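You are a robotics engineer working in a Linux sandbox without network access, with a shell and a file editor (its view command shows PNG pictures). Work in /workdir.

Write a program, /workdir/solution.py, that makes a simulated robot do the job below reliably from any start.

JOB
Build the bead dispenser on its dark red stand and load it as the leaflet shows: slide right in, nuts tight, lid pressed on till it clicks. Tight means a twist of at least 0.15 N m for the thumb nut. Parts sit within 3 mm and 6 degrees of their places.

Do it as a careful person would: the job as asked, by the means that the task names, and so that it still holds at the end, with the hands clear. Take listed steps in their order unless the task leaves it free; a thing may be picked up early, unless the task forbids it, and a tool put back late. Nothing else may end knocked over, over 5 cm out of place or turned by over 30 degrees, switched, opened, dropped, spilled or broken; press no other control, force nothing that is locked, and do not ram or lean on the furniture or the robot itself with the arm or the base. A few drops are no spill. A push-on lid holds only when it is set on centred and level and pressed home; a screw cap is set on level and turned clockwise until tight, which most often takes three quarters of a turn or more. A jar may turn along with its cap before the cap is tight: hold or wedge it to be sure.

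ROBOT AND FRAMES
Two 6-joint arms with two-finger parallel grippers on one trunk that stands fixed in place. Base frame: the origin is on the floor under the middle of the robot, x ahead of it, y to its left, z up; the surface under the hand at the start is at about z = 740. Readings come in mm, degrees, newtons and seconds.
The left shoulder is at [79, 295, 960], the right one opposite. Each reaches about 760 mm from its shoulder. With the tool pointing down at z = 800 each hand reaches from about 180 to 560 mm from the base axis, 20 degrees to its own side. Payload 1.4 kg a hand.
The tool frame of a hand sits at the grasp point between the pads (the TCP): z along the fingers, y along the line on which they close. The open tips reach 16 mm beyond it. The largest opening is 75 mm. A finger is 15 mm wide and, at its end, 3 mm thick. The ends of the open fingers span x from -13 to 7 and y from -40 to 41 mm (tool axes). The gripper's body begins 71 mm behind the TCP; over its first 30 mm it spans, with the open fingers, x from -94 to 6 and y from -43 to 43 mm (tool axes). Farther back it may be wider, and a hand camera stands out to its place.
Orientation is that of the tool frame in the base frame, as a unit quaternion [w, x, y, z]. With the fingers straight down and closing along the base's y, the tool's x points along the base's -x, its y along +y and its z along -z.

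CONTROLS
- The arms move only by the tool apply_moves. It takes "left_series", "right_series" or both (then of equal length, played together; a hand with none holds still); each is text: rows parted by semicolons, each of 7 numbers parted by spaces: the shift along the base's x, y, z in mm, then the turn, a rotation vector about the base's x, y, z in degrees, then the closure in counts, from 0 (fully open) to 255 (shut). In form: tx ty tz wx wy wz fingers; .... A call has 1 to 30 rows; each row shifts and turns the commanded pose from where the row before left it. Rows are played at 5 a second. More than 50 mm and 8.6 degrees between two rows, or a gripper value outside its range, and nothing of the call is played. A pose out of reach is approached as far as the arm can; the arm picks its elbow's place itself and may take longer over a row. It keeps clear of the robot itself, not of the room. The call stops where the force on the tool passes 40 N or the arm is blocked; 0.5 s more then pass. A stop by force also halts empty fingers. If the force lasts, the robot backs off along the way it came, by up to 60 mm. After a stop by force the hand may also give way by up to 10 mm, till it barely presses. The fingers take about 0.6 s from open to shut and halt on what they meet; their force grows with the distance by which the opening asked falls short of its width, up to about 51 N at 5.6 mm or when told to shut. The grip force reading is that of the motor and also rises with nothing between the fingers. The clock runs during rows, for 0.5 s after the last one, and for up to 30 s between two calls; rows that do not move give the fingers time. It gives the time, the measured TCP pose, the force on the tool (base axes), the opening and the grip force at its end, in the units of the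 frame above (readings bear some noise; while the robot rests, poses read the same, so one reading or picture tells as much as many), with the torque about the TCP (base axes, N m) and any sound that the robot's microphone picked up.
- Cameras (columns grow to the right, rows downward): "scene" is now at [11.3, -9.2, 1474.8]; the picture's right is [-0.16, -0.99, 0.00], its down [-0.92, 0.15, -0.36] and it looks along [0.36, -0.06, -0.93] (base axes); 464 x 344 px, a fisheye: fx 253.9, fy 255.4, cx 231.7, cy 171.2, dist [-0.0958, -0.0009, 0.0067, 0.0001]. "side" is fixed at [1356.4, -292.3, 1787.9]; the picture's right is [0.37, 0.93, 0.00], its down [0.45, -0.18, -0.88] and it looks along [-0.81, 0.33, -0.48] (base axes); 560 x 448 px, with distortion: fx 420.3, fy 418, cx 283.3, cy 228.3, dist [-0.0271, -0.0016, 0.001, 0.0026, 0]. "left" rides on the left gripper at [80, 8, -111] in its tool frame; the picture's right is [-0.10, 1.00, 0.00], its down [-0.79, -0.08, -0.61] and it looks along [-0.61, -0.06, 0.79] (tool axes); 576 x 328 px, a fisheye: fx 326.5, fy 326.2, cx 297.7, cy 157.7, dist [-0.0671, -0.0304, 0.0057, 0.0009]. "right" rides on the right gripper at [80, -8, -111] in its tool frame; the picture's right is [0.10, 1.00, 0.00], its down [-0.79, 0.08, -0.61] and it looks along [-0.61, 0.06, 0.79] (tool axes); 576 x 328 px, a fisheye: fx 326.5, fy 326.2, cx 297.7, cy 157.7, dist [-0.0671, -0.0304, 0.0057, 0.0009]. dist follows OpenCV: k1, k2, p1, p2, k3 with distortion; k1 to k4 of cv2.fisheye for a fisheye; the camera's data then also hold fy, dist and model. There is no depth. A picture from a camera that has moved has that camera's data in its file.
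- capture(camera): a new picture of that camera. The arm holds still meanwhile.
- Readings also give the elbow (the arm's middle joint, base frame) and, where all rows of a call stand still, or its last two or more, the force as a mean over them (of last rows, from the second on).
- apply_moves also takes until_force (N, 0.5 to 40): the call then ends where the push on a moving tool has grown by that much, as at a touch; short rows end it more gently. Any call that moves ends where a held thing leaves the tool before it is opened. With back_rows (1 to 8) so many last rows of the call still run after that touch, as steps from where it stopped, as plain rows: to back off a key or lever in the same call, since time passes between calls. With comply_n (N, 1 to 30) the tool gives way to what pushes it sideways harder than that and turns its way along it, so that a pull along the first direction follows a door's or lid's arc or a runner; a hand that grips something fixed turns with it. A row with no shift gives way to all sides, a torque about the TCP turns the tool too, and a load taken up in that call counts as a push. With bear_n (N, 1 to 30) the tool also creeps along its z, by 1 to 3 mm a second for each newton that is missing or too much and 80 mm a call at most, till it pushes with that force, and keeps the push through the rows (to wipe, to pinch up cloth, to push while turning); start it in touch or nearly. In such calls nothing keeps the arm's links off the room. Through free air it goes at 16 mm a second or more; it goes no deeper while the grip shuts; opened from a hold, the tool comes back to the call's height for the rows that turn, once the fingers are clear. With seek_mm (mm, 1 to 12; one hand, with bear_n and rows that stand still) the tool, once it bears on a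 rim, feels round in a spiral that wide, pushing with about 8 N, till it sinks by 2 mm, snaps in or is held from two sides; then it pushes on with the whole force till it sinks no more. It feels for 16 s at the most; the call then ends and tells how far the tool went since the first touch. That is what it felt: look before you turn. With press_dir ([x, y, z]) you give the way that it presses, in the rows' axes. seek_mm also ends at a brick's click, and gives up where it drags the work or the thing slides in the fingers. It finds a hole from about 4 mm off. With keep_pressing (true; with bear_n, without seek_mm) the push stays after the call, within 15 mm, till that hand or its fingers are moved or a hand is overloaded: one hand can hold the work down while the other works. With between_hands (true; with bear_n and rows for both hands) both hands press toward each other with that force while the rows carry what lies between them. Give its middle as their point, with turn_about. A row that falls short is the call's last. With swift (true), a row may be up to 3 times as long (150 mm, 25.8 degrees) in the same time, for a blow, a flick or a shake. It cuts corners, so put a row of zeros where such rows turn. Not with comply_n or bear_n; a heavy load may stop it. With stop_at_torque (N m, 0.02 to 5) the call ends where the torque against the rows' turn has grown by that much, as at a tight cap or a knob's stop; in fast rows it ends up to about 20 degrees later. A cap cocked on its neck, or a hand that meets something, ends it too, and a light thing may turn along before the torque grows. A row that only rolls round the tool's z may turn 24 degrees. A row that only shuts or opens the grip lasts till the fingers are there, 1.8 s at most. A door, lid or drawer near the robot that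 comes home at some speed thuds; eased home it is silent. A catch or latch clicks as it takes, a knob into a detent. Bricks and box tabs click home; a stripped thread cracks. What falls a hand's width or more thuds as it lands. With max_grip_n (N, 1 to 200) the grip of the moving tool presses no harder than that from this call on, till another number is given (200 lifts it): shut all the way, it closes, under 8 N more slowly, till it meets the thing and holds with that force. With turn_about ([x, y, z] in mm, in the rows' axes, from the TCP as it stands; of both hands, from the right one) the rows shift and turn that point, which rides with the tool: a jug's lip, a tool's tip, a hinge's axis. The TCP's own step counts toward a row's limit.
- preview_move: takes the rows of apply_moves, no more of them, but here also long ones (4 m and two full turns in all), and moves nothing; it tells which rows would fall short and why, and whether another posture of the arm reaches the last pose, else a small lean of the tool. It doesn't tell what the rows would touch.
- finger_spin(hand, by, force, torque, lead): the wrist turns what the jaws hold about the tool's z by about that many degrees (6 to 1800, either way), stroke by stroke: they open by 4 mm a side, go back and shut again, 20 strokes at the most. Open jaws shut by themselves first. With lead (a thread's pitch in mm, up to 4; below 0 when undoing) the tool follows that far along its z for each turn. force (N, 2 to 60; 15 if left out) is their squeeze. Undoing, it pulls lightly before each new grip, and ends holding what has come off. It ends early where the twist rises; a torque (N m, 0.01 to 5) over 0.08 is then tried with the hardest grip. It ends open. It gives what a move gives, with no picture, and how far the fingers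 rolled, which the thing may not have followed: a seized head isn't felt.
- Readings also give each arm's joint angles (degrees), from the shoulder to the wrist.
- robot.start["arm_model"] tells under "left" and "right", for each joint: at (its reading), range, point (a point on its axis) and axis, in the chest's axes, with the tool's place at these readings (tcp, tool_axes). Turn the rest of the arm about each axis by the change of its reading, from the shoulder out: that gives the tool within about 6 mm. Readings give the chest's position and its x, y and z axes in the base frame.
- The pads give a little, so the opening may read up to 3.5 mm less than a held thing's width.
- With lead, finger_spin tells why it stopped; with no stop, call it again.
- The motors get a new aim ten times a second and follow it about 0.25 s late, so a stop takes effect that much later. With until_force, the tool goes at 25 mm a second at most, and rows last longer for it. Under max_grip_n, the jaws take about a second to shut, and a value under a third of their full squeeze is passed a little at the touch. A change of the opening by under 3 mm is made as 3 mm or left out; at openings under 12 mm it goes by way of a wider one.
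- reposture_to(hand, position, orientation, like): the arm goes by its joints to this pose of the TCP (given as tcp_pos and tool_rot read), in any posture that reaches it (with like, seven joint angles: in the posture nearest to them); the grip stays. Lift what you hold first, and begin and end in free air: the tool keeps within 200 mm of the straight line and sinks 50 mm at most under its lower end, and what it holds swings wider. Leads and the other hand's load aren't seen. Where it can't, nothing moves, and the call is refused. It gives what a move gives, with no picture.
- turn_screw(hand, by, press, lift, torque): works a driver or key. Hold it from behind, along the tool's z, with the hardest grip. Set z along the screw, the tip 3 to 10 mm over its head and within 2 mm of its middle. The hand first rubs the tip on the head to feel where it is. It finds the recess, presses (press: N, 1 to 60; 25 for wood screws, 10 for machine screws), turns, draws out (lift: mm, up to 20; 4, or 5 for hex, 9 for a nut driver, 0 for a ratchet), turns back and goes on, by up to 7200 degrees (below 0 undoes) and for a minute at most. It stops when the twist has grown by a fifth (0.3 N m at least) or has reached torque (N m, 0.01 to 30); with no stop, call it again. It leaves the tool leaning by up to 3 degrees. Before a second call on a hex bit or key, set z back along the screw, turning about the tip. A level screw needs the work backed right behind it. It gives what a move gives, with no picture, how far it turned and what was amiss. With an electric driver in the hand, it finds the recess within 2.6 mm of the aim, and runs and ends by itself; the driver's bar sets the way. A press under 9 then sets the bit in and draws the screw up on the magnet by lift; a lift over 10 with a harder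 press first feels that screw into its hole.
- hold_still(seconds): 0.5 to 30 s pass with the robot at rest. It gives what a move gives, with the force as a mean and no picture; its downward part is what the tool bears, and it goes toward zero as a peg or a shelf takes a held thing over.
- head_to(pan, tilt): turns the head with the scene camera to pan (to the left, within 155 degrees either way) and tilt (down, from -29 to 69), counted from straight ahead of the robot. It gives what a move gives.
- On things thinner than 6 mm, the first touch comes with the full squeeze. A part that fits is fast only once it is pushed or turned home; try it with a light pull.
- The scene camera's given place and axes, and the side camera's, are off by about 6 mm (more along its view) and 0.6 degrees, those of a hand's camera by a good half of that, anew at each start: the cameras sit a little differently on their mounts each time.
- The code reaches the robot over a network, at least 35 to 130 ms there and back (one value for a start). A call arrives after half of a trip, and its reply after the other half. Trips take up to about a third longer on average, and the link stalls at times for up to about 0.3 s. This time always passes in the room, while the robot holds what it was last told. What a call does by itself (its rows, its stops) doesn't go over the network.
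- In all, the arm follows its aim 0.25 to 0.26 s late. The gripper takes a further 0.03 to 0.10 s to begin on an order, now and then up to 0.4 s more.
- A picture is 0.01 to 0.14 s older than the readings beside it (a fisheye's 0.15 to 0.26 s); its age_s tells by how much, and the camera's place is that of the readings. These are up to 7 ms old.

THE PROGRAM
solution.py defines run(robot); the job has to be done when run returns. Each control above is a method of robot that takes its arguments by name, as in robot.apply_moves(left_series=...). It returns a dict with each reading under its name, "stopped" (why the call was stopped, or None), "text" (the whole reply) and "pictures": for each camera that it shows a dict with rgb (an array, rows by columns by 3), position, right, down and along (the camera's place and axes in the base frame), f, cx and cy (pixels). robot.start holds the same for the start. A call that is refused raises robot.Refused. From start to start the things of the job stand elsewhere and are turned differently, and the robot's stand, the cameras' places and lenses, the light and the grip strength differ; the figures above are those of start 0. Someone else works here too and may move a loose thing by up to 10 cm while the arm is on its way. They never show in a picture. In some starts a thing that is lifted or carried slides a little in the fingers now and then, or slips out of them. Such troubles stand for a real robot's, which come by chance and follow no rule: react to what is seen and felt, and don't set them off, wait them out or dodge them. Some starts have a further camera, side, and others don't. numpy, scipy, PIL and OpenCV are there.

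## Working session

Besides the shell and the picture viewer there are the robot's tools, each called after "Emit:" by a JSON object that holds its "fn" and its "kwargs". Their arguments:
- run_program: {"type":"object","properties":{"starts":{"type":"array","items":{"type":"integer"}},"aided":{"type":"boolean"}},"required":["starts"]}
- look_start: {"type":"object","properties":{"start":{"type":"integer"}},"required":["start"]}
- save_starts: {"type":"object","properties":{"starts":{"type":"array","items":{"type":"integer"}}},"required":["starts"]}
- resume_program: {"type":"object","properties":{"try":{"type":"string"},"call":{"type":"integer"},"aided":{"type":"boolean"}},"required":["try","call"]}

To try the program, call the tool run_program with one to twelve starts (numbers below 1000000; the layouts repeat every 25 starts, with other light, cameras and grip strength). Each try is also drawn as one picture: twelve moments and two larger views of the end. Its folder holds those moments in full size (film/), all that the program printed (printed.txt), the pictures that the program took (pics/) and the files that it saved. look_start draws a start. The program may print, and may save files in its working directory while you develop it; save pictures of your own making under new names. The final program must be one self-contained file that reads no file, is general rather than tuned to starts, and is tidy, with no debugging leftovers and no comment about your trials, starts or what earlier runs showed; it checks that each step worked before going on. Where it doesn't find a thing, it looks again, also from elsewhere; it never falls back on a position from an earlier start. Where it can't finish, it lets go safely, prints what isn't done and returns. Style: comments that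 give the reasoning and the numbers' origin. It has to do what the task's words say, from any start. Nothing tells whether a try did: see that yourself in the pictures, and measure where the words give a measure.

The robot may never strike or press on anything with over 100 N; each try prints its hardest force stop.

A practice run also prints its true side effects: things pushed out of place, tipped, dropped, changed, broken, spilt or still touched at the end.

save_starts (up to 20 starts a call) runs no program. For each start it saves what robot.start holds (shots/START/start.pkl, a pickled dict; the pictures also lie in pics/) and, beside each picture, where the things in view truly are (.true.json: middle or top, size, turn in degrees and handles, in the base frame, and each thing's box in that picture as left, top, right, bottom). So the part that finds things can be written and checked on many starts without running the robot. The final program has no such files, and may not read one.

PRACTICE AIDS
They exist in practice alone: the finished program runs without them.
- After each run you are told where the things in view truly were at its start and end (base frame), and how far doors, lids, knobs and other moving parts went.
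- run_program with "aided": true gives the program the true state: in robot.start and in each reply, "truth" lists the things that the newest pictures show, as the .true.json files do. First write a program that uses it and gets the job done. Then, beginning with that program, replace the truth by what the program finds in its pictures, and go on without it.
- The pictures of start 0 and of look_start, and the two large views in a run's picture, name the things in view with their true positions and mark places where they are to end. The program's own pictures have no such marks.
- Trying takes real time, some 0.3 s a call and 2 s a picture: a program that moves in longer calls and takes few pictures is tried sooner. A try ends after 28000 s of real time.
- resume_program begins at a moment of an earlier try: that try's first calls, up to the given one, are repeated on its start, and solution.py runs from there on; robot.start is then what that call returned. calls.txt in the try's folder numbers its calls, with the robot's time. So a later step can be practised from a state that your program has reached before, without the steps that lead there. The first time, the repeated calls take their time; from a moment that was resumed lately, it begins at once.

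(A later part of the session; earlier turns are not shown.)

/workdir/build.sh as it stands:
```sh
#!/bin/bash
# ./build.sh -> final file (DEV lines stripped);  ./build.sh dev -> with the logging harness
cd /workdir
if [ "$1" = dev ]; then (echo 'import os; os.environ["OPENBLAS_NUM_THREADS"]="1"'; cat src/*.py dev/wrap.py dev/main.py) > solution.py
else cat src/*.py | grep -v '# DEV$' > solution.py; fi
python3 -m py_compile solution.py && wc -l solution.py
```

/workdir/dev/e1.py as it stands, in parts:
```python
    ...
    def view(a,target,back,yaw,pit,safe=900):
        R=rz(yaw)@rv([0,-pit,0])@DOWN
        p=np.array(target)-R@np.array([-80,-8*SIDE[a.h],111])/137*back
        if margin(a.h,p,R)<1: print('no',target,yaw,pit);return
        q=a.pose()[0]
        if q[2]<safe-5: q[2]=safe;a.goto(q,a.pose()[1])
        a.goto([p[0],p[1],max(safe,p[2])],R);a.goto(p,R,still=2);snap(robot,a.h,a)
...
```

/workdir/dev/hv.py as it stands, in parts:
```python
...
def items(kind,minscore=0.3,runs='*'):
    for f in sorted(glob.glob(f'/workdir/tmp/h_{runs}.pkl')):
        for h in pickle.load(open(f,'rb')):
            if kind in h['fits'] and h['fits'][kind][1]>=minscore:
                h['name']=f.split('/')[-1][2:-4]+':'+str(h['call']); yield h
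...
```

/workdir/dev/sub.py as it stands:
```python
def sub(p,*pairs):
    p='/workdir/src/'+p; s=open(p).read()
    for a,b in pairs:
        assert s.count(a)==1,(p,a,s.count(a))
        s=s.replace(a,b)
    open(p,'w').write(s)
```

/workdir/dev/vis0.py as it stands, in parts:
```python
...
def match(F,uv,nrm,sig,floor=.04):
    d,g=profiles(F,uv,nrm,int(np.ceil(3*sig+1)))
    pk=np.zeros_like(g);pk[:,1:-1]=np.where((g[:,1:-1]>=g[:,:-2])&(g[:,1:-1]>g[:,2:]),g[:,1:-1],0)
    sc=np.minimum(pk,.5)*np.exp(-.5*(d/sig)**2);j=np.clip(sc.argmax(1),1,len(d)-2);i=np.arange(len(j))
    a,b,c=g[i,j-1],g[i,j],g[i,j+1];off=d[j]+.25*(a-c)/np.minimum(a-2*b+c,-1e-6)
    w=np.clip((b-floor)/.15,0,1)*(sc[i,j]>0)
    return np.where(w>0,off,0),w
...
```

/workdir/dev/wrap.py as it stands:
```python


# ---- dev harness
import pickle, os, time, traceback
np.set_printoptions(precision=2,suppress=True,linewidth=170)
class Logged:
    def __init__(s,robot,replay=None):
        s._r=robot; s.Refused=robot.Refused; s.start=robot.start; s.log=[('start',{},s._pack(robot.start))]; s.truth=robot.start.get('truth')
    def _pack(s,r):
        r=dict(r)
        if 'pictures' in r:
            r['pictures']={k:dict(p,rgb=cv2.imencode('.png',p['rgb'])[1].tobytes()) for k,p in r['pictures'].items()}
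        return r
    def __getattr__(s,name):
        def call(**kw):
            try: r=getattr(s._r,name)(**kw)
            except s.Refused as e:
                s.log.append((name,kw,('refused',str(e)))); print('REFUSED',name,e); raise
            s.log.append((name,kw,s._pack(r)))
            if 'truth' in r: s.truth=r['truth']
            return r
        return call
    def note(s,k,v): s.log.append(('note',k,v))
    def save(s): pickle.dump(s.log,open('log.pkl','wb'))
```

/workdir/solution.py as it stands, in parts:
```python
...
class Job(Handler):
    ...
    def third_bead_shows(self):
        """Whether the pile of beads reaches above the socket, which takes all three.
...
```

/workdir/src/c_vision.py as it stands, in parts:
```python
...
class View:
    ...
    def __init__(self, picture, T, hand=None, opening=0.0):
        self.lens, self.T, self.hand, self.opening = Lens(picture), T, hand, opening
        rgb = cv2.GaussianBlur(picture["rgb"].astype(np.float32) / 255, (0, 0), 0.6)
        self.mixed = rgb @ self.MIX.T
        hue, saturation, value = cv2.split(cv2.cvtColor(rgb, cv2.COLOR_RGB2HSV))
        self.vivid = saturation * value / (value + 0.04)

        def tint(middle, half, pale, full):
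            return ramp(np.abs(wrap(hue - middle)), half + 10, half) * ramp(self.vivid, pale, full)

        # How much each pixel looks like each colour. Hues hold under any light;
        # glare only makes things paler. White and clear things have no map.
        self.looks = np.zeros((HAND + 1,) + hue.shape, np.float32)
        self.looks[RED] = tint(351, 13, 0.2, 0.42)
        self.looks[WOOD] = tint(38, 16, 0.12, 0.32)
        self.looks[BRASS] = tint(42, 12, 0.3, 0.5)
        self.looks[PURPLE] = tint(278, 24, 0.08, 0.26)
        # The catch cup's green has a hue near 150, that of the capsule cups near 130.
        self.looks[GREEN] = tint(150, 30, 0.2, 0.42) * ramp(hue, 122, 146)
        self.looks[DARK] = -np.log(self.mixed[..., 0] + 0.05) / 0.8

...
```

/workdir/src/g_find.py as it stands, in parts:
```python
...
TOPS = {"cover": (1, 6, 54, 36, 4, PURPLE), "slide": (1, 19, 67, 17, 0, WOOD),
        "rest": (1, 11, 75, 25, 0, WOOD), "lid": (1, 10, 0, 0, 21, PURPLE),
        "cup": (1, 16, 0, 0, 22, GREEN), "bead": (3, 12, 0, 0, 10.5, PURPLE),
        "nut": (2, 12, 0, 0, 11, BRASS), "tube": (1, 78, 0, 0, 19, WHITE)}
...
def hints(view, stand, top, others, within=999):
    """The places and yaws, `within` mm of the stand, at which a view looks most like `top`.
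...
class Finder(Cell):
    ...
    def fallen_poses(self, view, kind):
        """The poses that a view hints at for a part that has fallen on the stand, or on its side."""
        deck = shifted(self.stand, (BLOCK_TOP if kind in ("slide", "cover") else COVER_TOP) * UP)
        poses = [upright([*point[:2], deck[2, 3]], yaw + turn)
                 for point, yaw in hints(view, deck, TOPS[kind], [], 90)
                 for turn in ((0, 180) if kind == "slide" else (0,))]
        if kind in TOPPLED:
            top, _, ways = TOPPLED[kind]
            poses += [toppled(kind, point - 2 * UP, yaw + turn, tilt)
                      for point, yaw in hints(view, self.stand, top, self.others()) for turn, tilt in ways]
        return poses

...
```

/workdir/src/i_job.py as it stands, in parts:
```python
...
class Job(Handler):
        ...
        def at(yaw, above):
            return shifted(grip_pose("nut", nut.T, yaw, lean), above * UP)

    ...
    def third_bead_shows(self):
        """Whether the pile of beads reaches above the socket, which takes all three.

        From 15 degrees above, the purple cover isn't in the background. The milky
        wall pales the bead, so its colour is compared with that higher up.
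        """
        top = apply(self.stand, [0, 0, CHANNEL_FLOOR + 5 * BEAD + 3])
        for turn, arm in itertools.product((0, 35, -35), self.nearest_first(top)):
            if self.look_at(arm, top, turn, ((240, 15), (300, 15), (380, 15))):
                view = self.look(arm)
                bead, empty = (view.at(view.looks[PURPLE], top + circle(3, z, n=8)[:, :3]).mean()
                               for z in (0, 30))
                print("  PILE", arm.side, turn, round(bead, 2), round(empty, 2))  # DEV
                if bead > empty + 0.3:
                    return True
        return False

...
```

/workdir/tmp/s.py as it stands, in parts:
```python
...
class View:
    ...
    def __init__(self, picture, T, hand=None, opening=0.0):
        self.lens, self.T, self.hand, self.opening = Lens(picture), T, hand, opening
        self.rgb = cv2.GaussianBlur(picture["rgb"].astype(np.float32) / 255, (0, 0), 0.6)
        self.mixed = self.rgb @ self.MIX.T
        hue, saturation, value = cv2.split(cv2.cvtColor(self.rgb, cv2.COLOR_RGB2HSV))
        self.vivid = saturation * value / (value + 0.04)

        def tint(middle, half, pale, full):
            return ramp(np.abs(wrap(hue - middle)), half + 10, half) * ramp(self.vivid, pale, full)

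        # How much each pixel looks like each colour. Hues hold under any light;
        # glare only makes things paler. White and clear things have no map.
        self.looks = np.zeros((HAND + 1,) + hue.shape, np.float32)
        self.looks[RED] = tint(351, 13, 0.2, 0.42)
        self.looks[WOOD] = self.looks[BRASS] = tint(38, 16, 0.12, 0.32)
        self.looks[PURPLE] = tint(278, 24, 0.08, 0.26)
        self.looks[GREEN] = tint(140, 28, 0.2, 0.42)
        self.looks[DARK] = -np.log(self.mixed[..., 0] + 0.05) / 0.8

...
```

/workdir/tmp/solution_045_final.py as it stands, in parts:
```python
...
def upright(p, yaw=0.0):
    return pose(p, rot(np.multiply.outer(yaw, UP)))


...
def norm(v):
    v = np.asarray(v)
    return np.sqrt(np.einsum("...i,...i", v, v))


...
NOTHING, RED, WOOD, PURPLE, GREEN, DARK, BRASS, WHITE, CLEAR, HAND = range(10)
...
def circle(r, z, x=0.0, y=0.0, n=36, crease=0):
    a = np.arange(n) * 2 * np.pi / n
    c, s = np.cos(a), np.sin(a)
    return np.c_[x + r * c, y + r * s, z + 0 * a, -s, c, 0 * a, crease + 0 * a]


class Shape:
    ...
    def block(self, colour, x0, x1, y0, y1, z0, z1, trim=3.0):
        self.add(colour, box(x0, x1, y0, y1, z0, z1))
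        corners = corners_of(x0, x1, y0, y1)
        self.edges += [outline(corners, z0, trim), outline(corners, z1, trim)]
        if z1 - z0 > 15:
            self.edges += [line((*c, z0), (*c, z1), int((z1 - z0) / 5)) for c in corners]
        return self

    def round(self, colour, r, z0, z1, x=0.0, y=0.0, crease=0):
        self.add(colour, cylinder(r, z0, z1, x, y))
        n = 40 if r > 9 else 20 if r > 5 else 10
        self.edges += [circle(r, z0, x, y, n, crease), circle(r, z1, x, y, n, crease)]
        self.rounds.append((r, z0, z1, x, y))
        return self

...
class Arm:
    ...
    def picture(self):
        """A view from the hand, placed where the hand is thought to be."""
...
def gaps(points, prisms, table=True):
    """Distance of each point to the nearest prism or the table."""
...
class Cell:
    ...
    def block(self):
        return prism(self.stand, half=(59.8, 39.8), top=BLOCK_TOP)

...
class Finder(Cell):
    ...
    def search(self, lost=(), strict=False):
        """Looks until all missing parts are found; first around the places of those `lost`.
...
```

View /workdir/tmp/m.png

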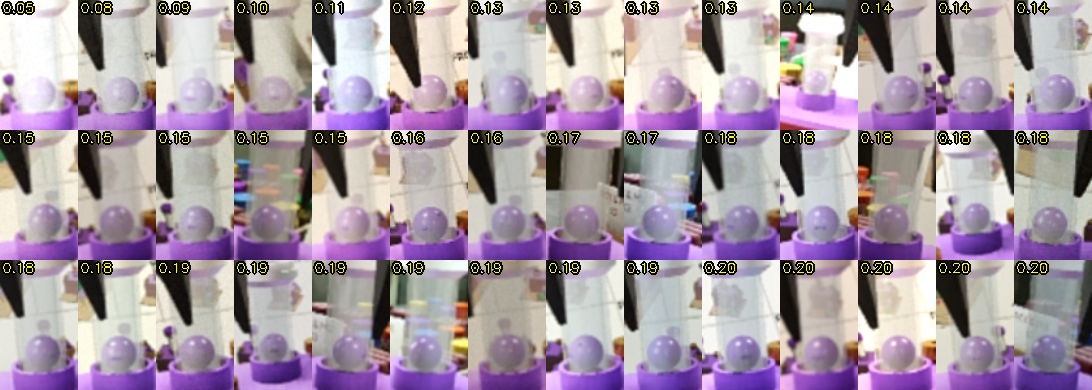

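```bash
cd /workdir; cat > /tmp/e.py <<'EOF'
from sub import sub
sub('c_vision.py',('''        rgb = cv2.GaussianBlur(picture["rgb"].astype(np.float32) / 255, (0, 0), 0.6)
        self.mixed = rgb @ self.MIX.T
        hue, saturation, value = cv2.split(cv2.cvtColor(rgb, cv2.COLOR_RGB2HSV))
''','''        self.rgb = cv2.GaussianBlur(picture["rgb"].astype(np.float32) / 255, (0, 0), 0.6)
        self.mixed = self.rgb @ self.MIX.T
        hue, saturation, value = cv2.split(cv2.cvtColor(self.rgb, cv2.COLOR_RGB2HSV))
'''))
sub('i_job.py',('''        From 15 degrees above, the purple cover isn't in the background. The milky
        wall pales the bead, so its colour is compared with that higher up.
''','''        From 15 degrees above, the purple cover isn't in the background. The milky wall
        pales the bead and shifts its hue, so its lack of green is compared with that
        higher up: a bead adds 0.1 to 0.3, and what is behind the tube under 0.07.
'''),('''                bead, empty = (view.at(view.looks[PURPLE], top + circle(3, z, n=8)[:, :3]).mean()
                               for z in (0, 30))
''','''                colours = [view.at(view.rgb, top + circle(3, z, n=8)[:, :3]).mean(0) for z in (0, 30)]
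                bead, empty = ((r + b - 2 * g) / (r + b + 0.01) for r, g, b in colours)
'''),('bead > empty + 0.3','bead > empty + 0.09'))
sub('g_find.py',('''        poses = [upright([*point[:2], deck[2, 3]], yaw + turn)
                 for point, yaw in hints(view, deck, TOPS[kind], [], 90)
''','''        # To stay up there it has to be over the block. That rules out the slide's purple knob.
        poses = [upright([*point[:2], deck[2, 3]], yaw + turn)
                 for point, yaw in hints(view, deck, TOPS[kind], [], 90)
                 if gaps(point * [1, 1, 0], [self.block()], table=False) < 0
'''))
EOF
cd dev; PYTHONPATH=. python3 /tmp/e.py; cd ..; grep -n "^def sample" -A8 src/*.py; sed -n '/STEP cover/,/STEP nut 1/p' runs/045_start34/out.txt | grep -v " low \|held" | cut -c1-180
```

```text
src/c_vision.py:16:def sample(image, uv, how=cv2.INTER_LINEAR):
src/c_vision.py-17-    uv = uv.astype(np.float32)
src/c_vision.py-18-    return cv2.remap(image, uv[..., 0], uv[..., 1], how, borderMode=cv2.BORDER_REPLICATE)
src/c_vision.py-19-
src/c_vision.py-20-
src/c_vision.py-21-class Lens:
src/c_vision.py-22-    """The fisheye model of the head and hand cameras, in camera axes."""
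src/c_vision.py-23-
src/c_vision.py-24-    def __init__(self, picture):
STEP cover 30.1 #76
DRAW cover right (54, 35) -3.9210888739853003 4.781636571853419 #76
ROOM nut 9.611788764773937 #76
ASIDE [ 347.49 -139.81  740.  ] #76
TAKE nut right 9.6 0 255 [ 574.62 -199.22  739.83] #76
  refit 0.7 0.7 93 [ 2.99  0.7  -0.21  0.01 -0.01  0.  ] #79
  refit 0.65 0.65 94 [-0.05  0.    0.05 -0.02 -0.03 -0.  ] #81
  refit 0.59 0.59 94 [-0.54 -0.71  0.01 -0.01  0.01  0.  ] #86
  closed 21.4 [-0.88 -0.94  0.79] #89
TAKE cover right 12.4 50 70 [ 740.58 -200.23  739.83] #97
  refit 0.81 0.81 109 [ 1.23  0.9   3.26  0.16 -0.29 -0.05] #99
  refit 0.87 0.87 133 [-0.17 -0.02 -0.33  0.09 -0.12  0.07] #101
  refit 0.75 0.75 134 [ 0.01 -0.18  0.19  0.01 -0.05 -0.01] #105
  closed 34.7 [ 1.52  0.57 -0.27] #106
  sight 113 [-54.33 -25.46   0.   -11.77  -5.52  -0.  ] #108
  line [ 0.55 -0.76 -0.11 -0.45 -0.27 -0.29]  #115
  line [ 0.87 -1.21 -1.4   0.06 -0.    0.1 ]  #119
  line [ 0.75 -1.66  1.26 -0.06  0.46 -0.32]  #123
  PECK [0. 0.] False at [ 2.44 -1.37  1.87] [-4.9, -2.1, 2.4]  #131
  PECK [0. 0.] True at [0.83 0.9  1.31] [3.2, 2.3, 4.4]  #137
  line [ 1.01 -1.45 -0.77 -0.02  0.42  0.53]  #144
  line [ 0.24 -1.71 -0.49 -0.08  0.46  0.38]  #146
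  line [ 0.73 -1.36  1.43 -0.29 -0.08 -0.49]  #152
  PECK [ 0.59 -1.3 ] False at [ 2.72 -2.57  2.1 ] [1.9, 1.1, 7.1]  #160
  PECK [ 0.59 -1.3 ] True at [ 2.62 -3.02  1.6 ] [1.2, 0.3, 3.9]  #166
  line [-0.41 -2.05 -0.95 -0.1   0.11  0.18]  #172
  line [ 1.47 -0.99  1.23  0.06 -0.01  0.3 ]  #174
  line [ 0.7  -0.71  1.04  0.2  -0.08  0.  ]  #177
  PECK [ 0.59 -1.3 ] False at [ 3.69 -1.73  1.74] [1.9, 1.6, 6.9]  #185
  PECK [ 0.59 -1.3 ] True at [ 0.5  -2.13  1.16] [-5.6, -1.5, 5.2]  #191
  line [-0.31 -2.02 -2.31 -0.18  0.17 -0.21]  #198
  line [ 0.19 -1.54  0.75 -0.03 -0.12 -0.46]  #204
  line [ 0.56 -1.11  0.17 -0.2  -0.05  0.2 ]  #207
  PECK [-0.55 -0.06] False at [-0.78  1.14 -6.86] [-6.1, -2.2, -0.4]  #215
  DEEP [ -0.81   0.41 -14.61]  #219
  left cover 0.78 114 [ 0.52  0.47  0.35 -0.1   0.04  0.26]  #224
STEP nut 1 30.1 #224
```

```bash
cd /workdir; cat > dev/negpile.py <<'EOF'

_lb=Job.load_bead
def _load(self):
    if sum(p.kind=='bead' and p.done for p in self.parts)==2 and not getattr(self,'_neg',0):
        self._neg=1; print('NEGATIVE',self.third_bead_shows())
    return _lb(self)
Job.load_bead=_load
EOF
./build.sh; cp solution.py tmp/solution_046_final.py; ./build.sh dev; cat dev/negpile.py >> solution.py
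```

```text
2310 solution.py
2399 solution.py
```

Emit:
{"fn": "run_program", "kwargs": {"starts": [124,145,160,161,162,164], "aided": true}}

```text
start 124: the program ran to its end; ended at 1284 s after 757 calls; force stops 0; side effects: none; picture: runs/046_start124/film.png
truly, at the start (base frame, mm): dispenser slide middle [286.0, 190.0, 759.0], turned 77.0 degrees; dispenser cover middle [360.0, 413.0, 750.0], turned 151.0 degrees; dispenser tube middle [466.0, -64.0, 781.0], turned 10.0 degrees; catch cup middle [650.0, 232.0, 749.0], turned 76.0 degrees; gumball bead middle [590.0, 42.0, 762.0], turned 134.0 degrees; gumball bead middle [569.0, -29.0, 750.0], turned 56.0 degrees; gumball bead middle [704.0, -53.0, 750.0], turned -42.0 degrees; thumb nut middle [409.0, 296.0, 747.0], turned -132.0 degrees; thumb nut middle [550.0, 291.0, 747.0], turned -171.0 degrees; dispenser lid middle [735.0, -90.0, 746.0], turned 53.0 degrees
truly, at the end (base frame, mm): dispenser slide middle [525.0, 189.0, 819.0], turned -45.0 degrees; dispenser cover middle [513.0, 202.0, 832.0], turned 135.0 degrees; dispenser tube middle [513.0, 202.0, 868.0], turned 10.0 degrees; catch cup middle [483.0, 123.0, 753.0], turned 151.0 degrees; gumball bead middle [514.0, 203.0, 830.0], turned 29.0 degrees; gumball bead middle [511.0, 201.0, 810.0], turned -42.0 degrees; gumball bead middle [836.0, 10.0, 750.0], turned 45.0 degrees; thumb nut middle [564.0, 190.0, 834.0], turned -47.0 degrees; thumb nut middle [461.0, 214.0, 834.0], turned -114.0 degrees; dispenser lid middle [735.0, -90.0, 746.0], turned 53.0 degrees; finished sample tray middle [540.0, 526.0, 782.0], turned 135.0 degrees

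start 145: the program ran to its end; ended at 1165 s after 718 calls; force stops 0; side effects: none; picture: runs/046_start145/film.png
truly, at the start (base frame, mm): dispenser slide middle [326.0, -120.0, 759.0], turned 93.0 degrees; dispenser cover middle [620.0, -185.0, 750.0], turned -177.0 degrees; dispenser tube middle [168.0, -479.0, 781.0], turned 146.0 degrees; catch cup middle [534.0, -374.0, 749.0], turned -106.0 degrees; gumball bead middle [310.0, -304.0, 750.0], turned -143.0 degrees; gumball bead middle [204.0, -371.0, 750.0], turned -69.0 degrees; gumball bead middle [254.0, -486.0, 750.0], turned 141.0 degrees; thumb nut middle [489.0, -222.0, 747.0], turned -120.0 degrees; thumb nut middle [560.0, -293.0, 747.0], turned 122.0 degrees; dispenser lid middle [347.0, -545.0, 746.0], turned 129.0 degrees; bead rest middle [262.0, -410.0, 747.0], turned -135.0 degrees; dispenser leaflet middle [503.0, -623.0, 873.0], turned -133.0 degrees; capsule cup middle [180.0, -640.0, 754.0], turned -135.0 degrees
truly, at the end (base frame, mm): dispenser slide middle [437.0, -348.0, 819.0], turned -135.0 degrees; dispenser cover middle [449.0, -336.0, 832.0], turned -135.0 degrees; dispenser tube middle [449.0, -336.0, 868.0], turned 31.0 degrees; catch cup middle [371.0, -307.0, 754.0], turned 121.0 degrees; gumball bead middle [451.0, -335.0, 810.0], turned 167.0 degrees; gumball bead middle [450.0, -335.0, 850.0], turned -129.0 degrees; gumball bead middle [448.0, -337.0, 830.0], turned 13.0 degrees; thumb nut middle [437.0, -387.0, 834.0], turned -143.0 degrees; thumb nut middle [461.0, -284.0, 834.0], turned 69.0 degrees; dispenser lid middle [449.0, -336.0, 910.0], turned 133.0 degrees; capsule cup middle [180.0, -640.0, 754.0], turned -135.0 degrees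; capsule cup middle [97.0, -660.0, 754.0], turned -135.0 degrees; bead rest middle [262.0, -410.0, 747.0], turned -135.0 degrees; capsule cup middle [152.0, -718.0, 754.0], turned -135.0 degrees; puffy flower charm middle [78.0, -763.0, 746.0], turned -105.0 degrees; dispenser leaflet middle [505.0, -626.0, 873.0], turned -134.0 degrees

start 160: the program ran to its end; ended at 1377 s after 788 calls; force stops 0; side effects: none; picture: runs/046_start160/film.png
truly, at the start (base frame, mm): dispenser slide middle [403.0, 335.0, 759.0], turned -70.0 degrees; dispenser cover middle [541.0, 358.0, 750.0], turned 144.0 degrees; dispenser tube middle [467.0, -332.0, 781.0], turned -23.0 degrees; catch cup middle [649.0, -118.0, 749.0], turned 152.0 degrees; gumball bead middle [502.0, -32.0, 754.0], turned -79.0 degrees; gumball bead middle [536.0, -67.0, 750.0], turned 84.0 degrees; gumball bead middle [519.0, -221.0, 750.0], turned -85.0 degrees; thumb nut middle [501.0, 169.0, 747.0], turned 91.0 degrees; thumb nut middle [550.0, 250.0, 747.0], turned -96.0 degrees; dispenser lid middle [604.0, -236.0, 746.0], turned -167.0 degrees; capsule cup middle [535.0, -448.0, 754.0], turned -90.0 degrees; capsule cup middle [580.0, -375.0, 754.0], turned -90.0 degrees; bead rest middle [475.0, -155.0, 747.0], turned -90.0 degrees; puffy flower charm middle [595.0, -534.0, 746.0], turned -60.0 degrees; capsule cup middle [615.0, -450.0, 754.0], turned -90.0 degrees
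truly, at the end (base frame, mm): dispenser slide middle [555.0, 12.0, 819.0], turned -90.0 degrees; dispenser cover middle [555.0, 30.0, 832.0], turned 91.0 degrees; dispenser tube middle [555.0, 30.0, 868.0], turned -23.0 degrees; catch cup middle [480.0, -4.0, 753.0], turned -72.0 degrees; gumball bead middle [556.0, 28.0, 810.0], turned -28.0 degrees; gumball bead middle [556.0, 29.0, 849.0], turned 50.0 degrees; gumball bead middle [554.0, 31.0, 830.0], turned -49.0 degrees; thumb nut middle [583.0, -15.0, 834.0], turned -22.0 degrees; thumb nut middle [527.0, 75.0, 834.0], turned -99.0 degrees; dispenser lid middle [555.0, 30.0, 910.0], turned -165.0 degrees; capsule cup middle [535.0, -448.0, 754.0], turned -90.0 degrees

start 161: the program ran to its end; ended at 1261 s after 748 calls; force stops 0; side effects: none; picture: runs/046_start161/film.png
truly, at the start (base frame, mm): dispenser slide middle [246.0, 282.0, 759.0], turned 113.0 degrees; dispenser cover middle [540.0, 387.0, 750.0], turned 144.0 degrees; dispenser tube middle [519.0, -116.0, 781.0], turned 117.0 degrees; catch cup middle [601.0, 206.0, 749.0], turned -123.0 degrees; gumball bead middle [527.0, 26.0, 750.0], turned -160.0 degrees; gumball bead middle [374.0, -7.0, 750.0], turned -124.0 degrees; gumball bead middle [489.0, -58.0, 750.0], turned 174.0 degrees; thumb nut middle [340.0, 160.0, 747.0], turned -156.0 degrees; thumb nut middle [398.0, 269.0, 747.0], turned 140.0 degrees; dispenser lid middle [548.0, 1.0, 746.0], turned -143.0 degrees; bead rest middle [433.0, -7.0, 747.0], turned -90.0 degrees; capsule cup middle [530.0, -225.0, 754.0], turned -90.0 degrees; capsule cup middle [485.0, -298.0, 754.0], turned -90.0 degrees; capsule cup middle [565.0, -300.0, 754.0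], turned -90.0 degrees
truly, at the end (base frame, mm): dispenser slide middle [505.0, 163.0, 819.0], turned -90.0 degrees; dispenser cover middle [505.0, 179.0, 832.0], turned 90.0 degrees; dispenser tube middle [506.0, 179.0, 868.0], turned 122.0 degrees; catch cup middle [430.0, 146.0, 753.0], turned -44.0 degrees; gumball bead middle [506.0, 178.0, 829.0], turned 172.0 degrees; gumball bead middle [506.0, 180.0, 849.0], turned 95.0 degrees; thumb nut middle [533.0, 135.0, 834.0], turned 172.0 degrees; thumb nut middle [477.0, 225.0, 834.0], turned 109.0 degrees; dispenser lid middle [506.0, 179.0, 910.0], turned -88.0 degrees; puffy butterfly charm middle [551.0, -510.0, 746.0], turned -78.0 degrees; capsule cup middle [485.0, -298.0, 754.0], turned -90.0 degrees

start 162: the program ran to its end; ended at 1296 s after 759 calls; force stops 0; side effects: none; picture: runs/046_start162/film.png
truly, at the start (base frame, mm): dispenser slide middle [356.0, 352.0, 759.0], turned -95.0 degrees; dispenser cover middle [546.0, 367.0, 750.0], turned -93.0 degrees; dispenser tube middle [602.0, -13.0, 781.0], turned 174.0 degrees; catch cup middle [589.0, -117.0, 749.0], turned 169.0 degrees; gumball bead middle [507.0, 33.0, 750.0], turned 19.0 degrees; gumball bead middle [358.0, -74.0, 750.0], turned 10.0 degrees; gumball bead middle [397.0, -117.0, 750.0], turned 141.0 degrees; thumb nut middle [339.0, 161.0, 747.0], turned -45.0 degrees; thumb nut middle [499.0, 244.0, 747.0], turned -101.0 degrees; dispenser lid middle [530.0, 1.0, 746.0], turned -158.0 degrees; capsule cup middle [485.0, -348.0, 754.0], turned -90.0 degrees; puffy flower charm middle [545.0, -434.0, 746.0], turned -60.0 degrees; capsule cup middle [530.0, -275.0, 754.0], turned -90.0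 degrees; capsule cup middle [565.0, -350.0, 754.0], turned -90.0 degrees; puffy heart charm middle [555.0, -500.0, 746.0], turned -85.0 degrees; puffy butterfly charm middle [551.0, -560.0, 746.0], turned -78.0 degrees
truly, at the end (base frame, mm): dispenser slide middle [505.0, 113.0, 819.0], turned -90.0 degrees; dispenser cover middle [505.0, 129.0, 832.0], turned 91.0 degrees; dispenser tube middle [506.0, 129.0, 868.0], turned -131.0 degrees; catch cup middle [429.0, 97.0, 753.0], turned 140.0 degrees; gumball bead middle [504.0, 129.0, 849.0], turned -81.0 degrees; gumball bead middle [504.0, 129.0, 810.0], turned 72.0 degrees; gumball bead middle [507.0, 129.0, 830.0], turned 161.0 degrees; thumb nut middle [533.0, 85.0, 834.0], turned -68.0 degrees; thumb nut middle [477.0, 175.0, 834.0], turned 159.0 degrees; dispenser lid middle [506.0, 129.0, 910.0], turned 87.0 degrees; capsule cup middle [485.0, -348.0, 754.0], turned -90.0 degrees; puffy butterfly charm middle [551.0, -560.0, 746.0], turned -78.0 degrees

start 164: the program ran to its end; ended at 1153 s after 711 calls; force stops 0; side effects: none; picture: runs/046_start164/film.png
truly, at the start (base frame, mm): dispenser slide middle [291.0, 345.0, 759.0], turned 80.0 degrees; dispenser cover middle [556.0, 239.0, 750.0], turned -178.0 degrees; dispenser tube middle [327.0, -252.0, 781.0], turned -106.0 degrees; catch cup middle [606.0, 29.0, 749.0], turned -134.0 degrees; gumball bead middle [517.0, -105.0, 764.0], turned -85.0 degrees; gumball bead middle [522.0, -155.0, 764.0], turned -85.0 degrees; gumball bead middle [547.0, -298.0, 750.0], turned 108.0 degrees; thumb nut middle [332.0, 221.0, 747.0], turned -155.0 degrees; thumb nut middle [329.0, 133.0, 747.0], turned -176.0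 degrees; dispenser lid middle [602.0, -109.0, 746.0], turned 93.0 degrees; bead rest middle [522.0, -155.0, 747.0], turned -85.0 degrees; capsule cup middle [530.0, -326.0, 754.0], turned -90.0 degrees; capsule cup middle [485.0, -398.0, 754.0], turned -90.0 degrees; capsule cup middle [565.0, -400.0, 754.0], turned -90.0 degrees
truly, at the end (base frame, mm): dispenser slide middle [505.0, 62.0, 819.0], turned -90.0 degrees; dispenser cover middle [505.0, 79.0, 832.0], turned 90.0 degrees; dispenser tube middle [506.0, 79.0, 868.0], turned 34.0 degrees; catch cup middle [430.0, 45.0, 753.0], turned -73.0 degrees; gumball bead middle [505.0, 80.0, 849.0], turned 69.0 degrees; gumball bead middle [506.0, 78.0, 830.0], turned 137.0 degrees; gumball bead middle [505.0, 82.0, 810.0], turned 150.0 degrees; thumb nut middle [533.0, 35.0, 834.0], turned -129.0 degrees; thumb nut middle [477.0, 125.0, 834.0], turned 94.0 degrees; dispenser lid middle [506.0, 79.0, 910.0], turned 68.0 degrees; capsule cup middle [485.0, -398.0, 754.0], turned -90.0 degrees; puffy flower charm middle [544.0, -485.0, 746.0], turned -60.0 degrees
```

```bash
cd /workdir; sed -n '/STEP bead 3/,$p' runs/046_start124/out.txt | grep -v " low " | cut -c1-200; python3 dev/brief.py runs/046_* | cut -c1-900; grep -h "PILE\|NEGA" runs/046_*/out.txt | awk '/NEG/{print "| NEG",$2,"|"; next}{printf "%s/%s ",$4,$5}'
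```

```text
STEP bead 3 1116.9 #694
  PILE left 0 -0.01 -0.02 #696
  PILE right 0 -0.02 -0.04 #700
  PILE left 35 -0.02 -0.01 #704
  PILE right 35 0.02 0.0 #708
  PILE left -35 0.02 -0.01 #712
  PILE right -35 -0.02 -0.02 #716
NEGATIVE False #716
ASIDE [382.92   1.74 740.  ] #716
TAKE bead right 16.8 45 65 [691.63 -59.12 740.67] #716
  refit 1.0 1.0 36 [ 7.76  2.33 -1.17 -0.    0.01 -0.  ] #718
  refit 1.0 1.0 36 [ 2.89  0.85 -0.57 -0.    0.   -0.  ] #720
  refit 1.0 1.0 36 [ 0.66  0.33  0.14 -0.    0.    0.  ] #722
Looking again for the bead: the hand can't get down to it #728
  cand bead [(np.float64(0.81), array([691., -61., 740.]), 0)] #733
ASIDE [382.92   1.74 740.  ] #733
TAKE bead right 20.6 45 65 [690.81 -60.58 739.65] #733
  refit 1.0 1.0 36 [ 7.26  3.64 -0.65 -0.    0.01 -0.  ] #737
  refit 1.0 1.0 36 [ 2.77  0.85 -0.21 -0.    0.   -0.  ] #739
  refit 0.5 0.5 36 [-0.57 -0.53  1.14  0.    0.    0.  ] #741
  refit 0.67 0.67 36 [ 1.08  0.58 -0.68 -0.    0.    0.  ] #746
  closed 0.0 [-3.79 -0.9  -1.05] #749
Looking again for the bead: the fingers didn't close on it #751
  cand bead [(np.float64(0.48), array([816.,  -0., 741.]), 0)] #756
Stopped (no hand can take the bead to its place). Not done: bead 3, count of the beads, lid #756
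cpu 45.403931959 #757
== runs/046_start124
slide: l5.0/25 <slide: it slipped out of the fingers> l5.0/25 peck1 c1.0 | cover: l0.2/0 peck1 c0.77 | nut 1: l4.7/0 g0.55 peck5 c0.86 T(l25) 6.2t,3h | nut 2: l4.8/10 g0.19 peck1 c0.85 T(l0) 6.1t,3h | catch cup: l7.8/35 peck1 c0.78 | tube: l5.0/25 peck1 c0.73 | bead 1: l6.5/35 c0.82 | bead 2: l8.0/35 c0.87 | bead 3: pile-0.01 pile-0.02 pile-0.02 pile0.02 pile0.02 pile-0.02 ASIDE r16.8/45 <bead: the hand can't get down to it> ASIDE r20.6/45 <bead: the fingers didn't close on it> <Stopped (no hand can take the bead to its place). Not done: bead 3, co>
== runs/046_start145
prep: LAG LAG LAG | slide: r0.0/0 peck1 c0.99 | cover: r7.1/35 peck1 c0.76 | nut 1: r2.8/0 g-1.83 peck1 c0.82 T(r0) 6.1t,3h | nut 2: r4.1/0 g-1.5 peck1 c0.75 T(r0) 6.1t,3h | catch cup: r5.8/-15 peck1 c0.83 | tube: r1.8/0 peck1 c0.75 | bead 1: r2.5/0 c0.72 | bead 2: r2.5/0 c0.75 | bead 3: pile-0.02 pile-0.0 LAG pile-0.02 pile-0.01 LAG pile-0.01 r8.2/-25 c0.77 | count of the beads: pile0.16 | lid: r4.1/10 F2.4 peck1 F12.0 c0.81 <Done: the dispenser is built and loaded.>
== runs/046_start160
slide: l8.9/40 peck1 c0.88 | cover: l7.1/35 peck1 c0.78 | nut 1: r11.5/45 g0.33 peck1 c0.66 T(r50) 6.3t,3h | nut 2: l7.6/25 g0.5 peck1 c0.89 T(l35) 6.1t,3h | catch cup: ASIDE r19.3/40 r7.5/35 <cup: it rode up in the fingers, and needs a new grip> l6.0/30 peck1 c0.75 | tube: r11.0/35 wide peck1 c0.68 | bead 1: l5.2/0 c0.61 | bead 2: r5.4/0 c0.51 | bead 3: pile-0.03 pile-0.01 pile-0.04 pile-0.02 pile-0.02 pile-0.02 r9.3/40 c0.52 | count of the beads: pile0.11 | lid: r10.4/40 F4.1 peck1 F13.9 c0.73 <Done: the dispenser is built and loaded.>
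== runs/046_start161
slide: l9.9/-25 peck1 deep-2.7 peck3 c0.96 | cover: l0.3/0 peck1 c0.84 | nut 1: l3.6/0 g-0.2 peck3 c0.82 T(l20) 6.1t,3h | nut 2: l2.8/0 g-1.92 peck1 c0.86 T(l0) 6.2t,3h | catch cup: l10.7/30 peck1 c0.76 | tube: ASIDE r1.1/0 l1.1/0 peck1 c0.75 | bead 1: l2.9/0 c0.83 | bead 2: l5.2/20 c0.77 | bead 3: pile0.05 pile-0.0 pile0.01 pile-0.02 pile0.02 pile-0.01 l5.4/25 c0.78 | count of the beads: pile0.26 | lid: l7.3/25 F7.9 peck1 F10.2 c0.7 <Done: the dispenser is built and loaded.>
== runs/046_start162
slide: l2.2/0 peck1 c0.97 | cover: l0.2/0 peck2 c0.86 | nut 1: l7.4/-5 g-1.27 peck1 c0.86 T(l30) 6.1t,3h | nut 2: l2.8/0 <nut: it isn't where it was> l2.8/0 g-1.13 peck1 c0.85 T(l0) 6.2t,3h | catch cup: r6.0/30 peck1 c0.78 | tube: l12.7/40 peck3 c0.58 | bead 1: l3.2/0 c0.87 | bead 2: r6.4/0 c0.67 | bead 3: pile-0.03 pile0.02 pile-0.03 pile-0.0 pile-0.02 pile-0.0 r15.3/40 c0.63 | count of the beads: pile0.18 | lid: l9.2/-20 F1.8 peck1 F6.1 c0.39 <Done: the dispenser is built and loaded.>
== runs/046_start164
slide: l5.4/25 peck2 c0.92 | cover: l3.8/15 peck1 c0.75 | nut 1: l8.2/25 g0.84 peck1 c0.75 T(l40) 6.2t,3h | nut 2: l2.8/0 g-0.5 peck1 c0.8 T(l5) 6.4t,3h | catch cup: l14.5/50 peck1 c0.79 | tube: ASIDE r4.9/0 l4.9/20 peck1 c0.72 | bead 1: r7.6/15 c0.6 | bead 2: r7.8/0 c0.62 | bead 3: pile-0.02 pile0.02 r8.5/0 c0.64 | count of the beads: pile0.13 | lid: r11.0/45 F0.3 peck1 F11.4 c0.85 <Done: the dispenser is built and loaded.>
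-0.01/-0.02 -0.02/-0.04 -0.02/-0.01 0.02/0.0 0.02/-0.01 -0.02/-0.02 | NEG False |
-0.02/-0.01 -0.0/-0.01 -0.02/-0.03 -0.01/-0.02 -0.01/-0.01 | NEG False |
0.16/-0.01 -0.03/-0.02 -0.01/-0.02 -0.04/-0.04 -0.02/-0.03 -0.02/-0.03 -0.02/-0.0 | NEG False |
0.11/-0.02 0.05/-0.0 -0.0/-0.03 0.01/-0.0 -0.02/-0.04 0.02/-0.0 -0.01/-0.02 | NEG False |
0.26/-0.0 -0.03/-0.02 0.02/-0.02 -0.03/-0.03 -0.0/-0.01 -0.02/-0.03 -0.0/-0.02 | NEG False |
0.18/-0.02 -0.02/-0.01 0.02/-0.09 | NEG True |
0.13/-0.02 
```

```bash
cd /workdir; python3 - <<'EOF'
import glob,re,numpy as np,collections
D=collections.defaultdict(list)
for f in sorted(glob.glob('runs/0[2-4]*/out.txt')):
    L=open(f).read().split('\n'); kind=None; sh=[]
    for i,l in enumerate(L):
        if l.startswith('TAKE'):
            w=l.split(); kind=w[1]; side=w[2]; lean=float(w[4]); sh=np.zeros(3)
            p=[float(x) for x in re.search(r'\[(.*?)\]',l).group(1).split()]; S=np.array([60,300 if side=='left' else -300]); u=(p[:2]-S); r=np.linalg.norm(u); u/=r
        m=re.match(r'\s+refit \S+ \S+ \S+ \[(.*?)\]',l)
        if m and kind: sh=sh+[float(x) for x in m.group(1).split()][:3]
        m=re.match(r'\s+closed (\S+) \[(.*?)\]',l)
        if m and kind:
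            e=np.array([float(x) for x in m.group(2).split()]); ok="didn't close" not in L[i+1]
            D[kind].append((np.hypot(*e[:2]),e[2],ok,r,sh[:2]@u))
            if not ok or np.hypot(*e[:2])>2.8: print(f.split('/')[1],kind,lean,round(r),e,ok)
for k,v in D.items():
    v=np.array(v,float); print(k,len(v),'xy',np.percentile(v[:,0],[50,90,99]).round(1),'radial shift r>600',np.percentile(v[v[:,3]>600,4],[0,50,100]).round(1) if (v[:,3]>600).any() else '', 'r<600',np.percentile(v[v[:,3]<600,4],[2,50,98]).round(1))
EOF
```

```text
020_start0 cup 45.0 601 [-2.54  1.85 -0.89] True
020_start11 cup 30.0 557 [-3.7   1.03  0.78] True
026_start64 cup 50.0 611 [-5.31  0.82 -3.77] True
027_start53 bead 40.0 525 [2.   2.07 0.51] True
027_start63 bead 0.0 447 [ 5.24 -1.07  0.98] True
030_start1 nut 25.0 507 [-2.74 -0.58 -1.32] True
030_start1 nut 25.0 557 [-2.85 -1.09 -1.29] True
030_start12 nut -60.0 235 [ 4.34  0.86 -0.2 ] True
032_start111 cup -15.0 570 [-3.71 -0.58  0.75] True
033_start114 cup 45.0 625 [-2.78  1.04 -1.24] True
034_start118 lid 45.0 674 [ 2.47 -1.48  0.67] True
034_start128 bead 40.0 525 [ 0.2   4.49 -0.24] True
035_start138 bead 0.0 431 [ 5.29 -2.13  0.43] True
036_start153 bead 40.0 520 [ 0.11  4.25 -0.02] True
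036_start157 cover 35.0 610 [-3.09  1.03 -0.04] True
036_start159 nut 0.0 551 [-2.   -2.43  0.34] True
045_start124 bead 25.0 519 [ 0.96 -3.14  0.49] False
045_start124 bead 25.0 519 [ 0.21 -0.36  0.93] False
045_start124 bead 25.0 519 [ 0.49 -1.56  1.49] False
045_start124 bead 30.0 517 [ 0.42 -0.05 -0.43] False
046_start124 bead 45.0 675 [-3.79 -0.9  -1.05] False
046_start145 cup -15.0 490 [ 2.76 -1.52 -1.37] True
046_start160 bead 40.0 528 [-2.14  2.4  -1.04] True
046_start161 cup 30.0 549 [-4.12  0.95  0.14] True
046_start162 bead 40.0 567 [ 3.77  1.23 -0.95] True
slide 97 xy [0.7 1.4 2. ] radial shift r>600 [0.4 2.4 5.1] r<600 [-3.6  1.9  6.3]
cover 77 xy [0.7 1.5 2.7] radial shift r>600 [-1.1  1.5  4.4] r<600 [-1.3  2.5  8.2]
nut 236 xy [0.7 1.6 3. ] radial shift r>600 [-2.1 -0.1  3. ] r<600 [-3.3  0.6  5.9]
cup 80 xy [0.9 2.3 4.5] radial shift r>600 [-2.9  1.6  6.7] r<600 [-1.3  1.   7.7]
tube 157 xy [0.8 1.5 2. ] radial shift r>600 [-0.9  2.5  9.7] r<600 [-4.7  0.9  5.6]
bead 233 xy [0.9 1.9 4.4] radial shift r>600 [-0.6  2.  11.5] r<600 [-3.5  0.4  6.3]
lid 77 xy [1.  1.8 2.6] radial shift r>600 [-2.2  1.6  9.4] r<600 [-2.8  1.7  8.1]
```

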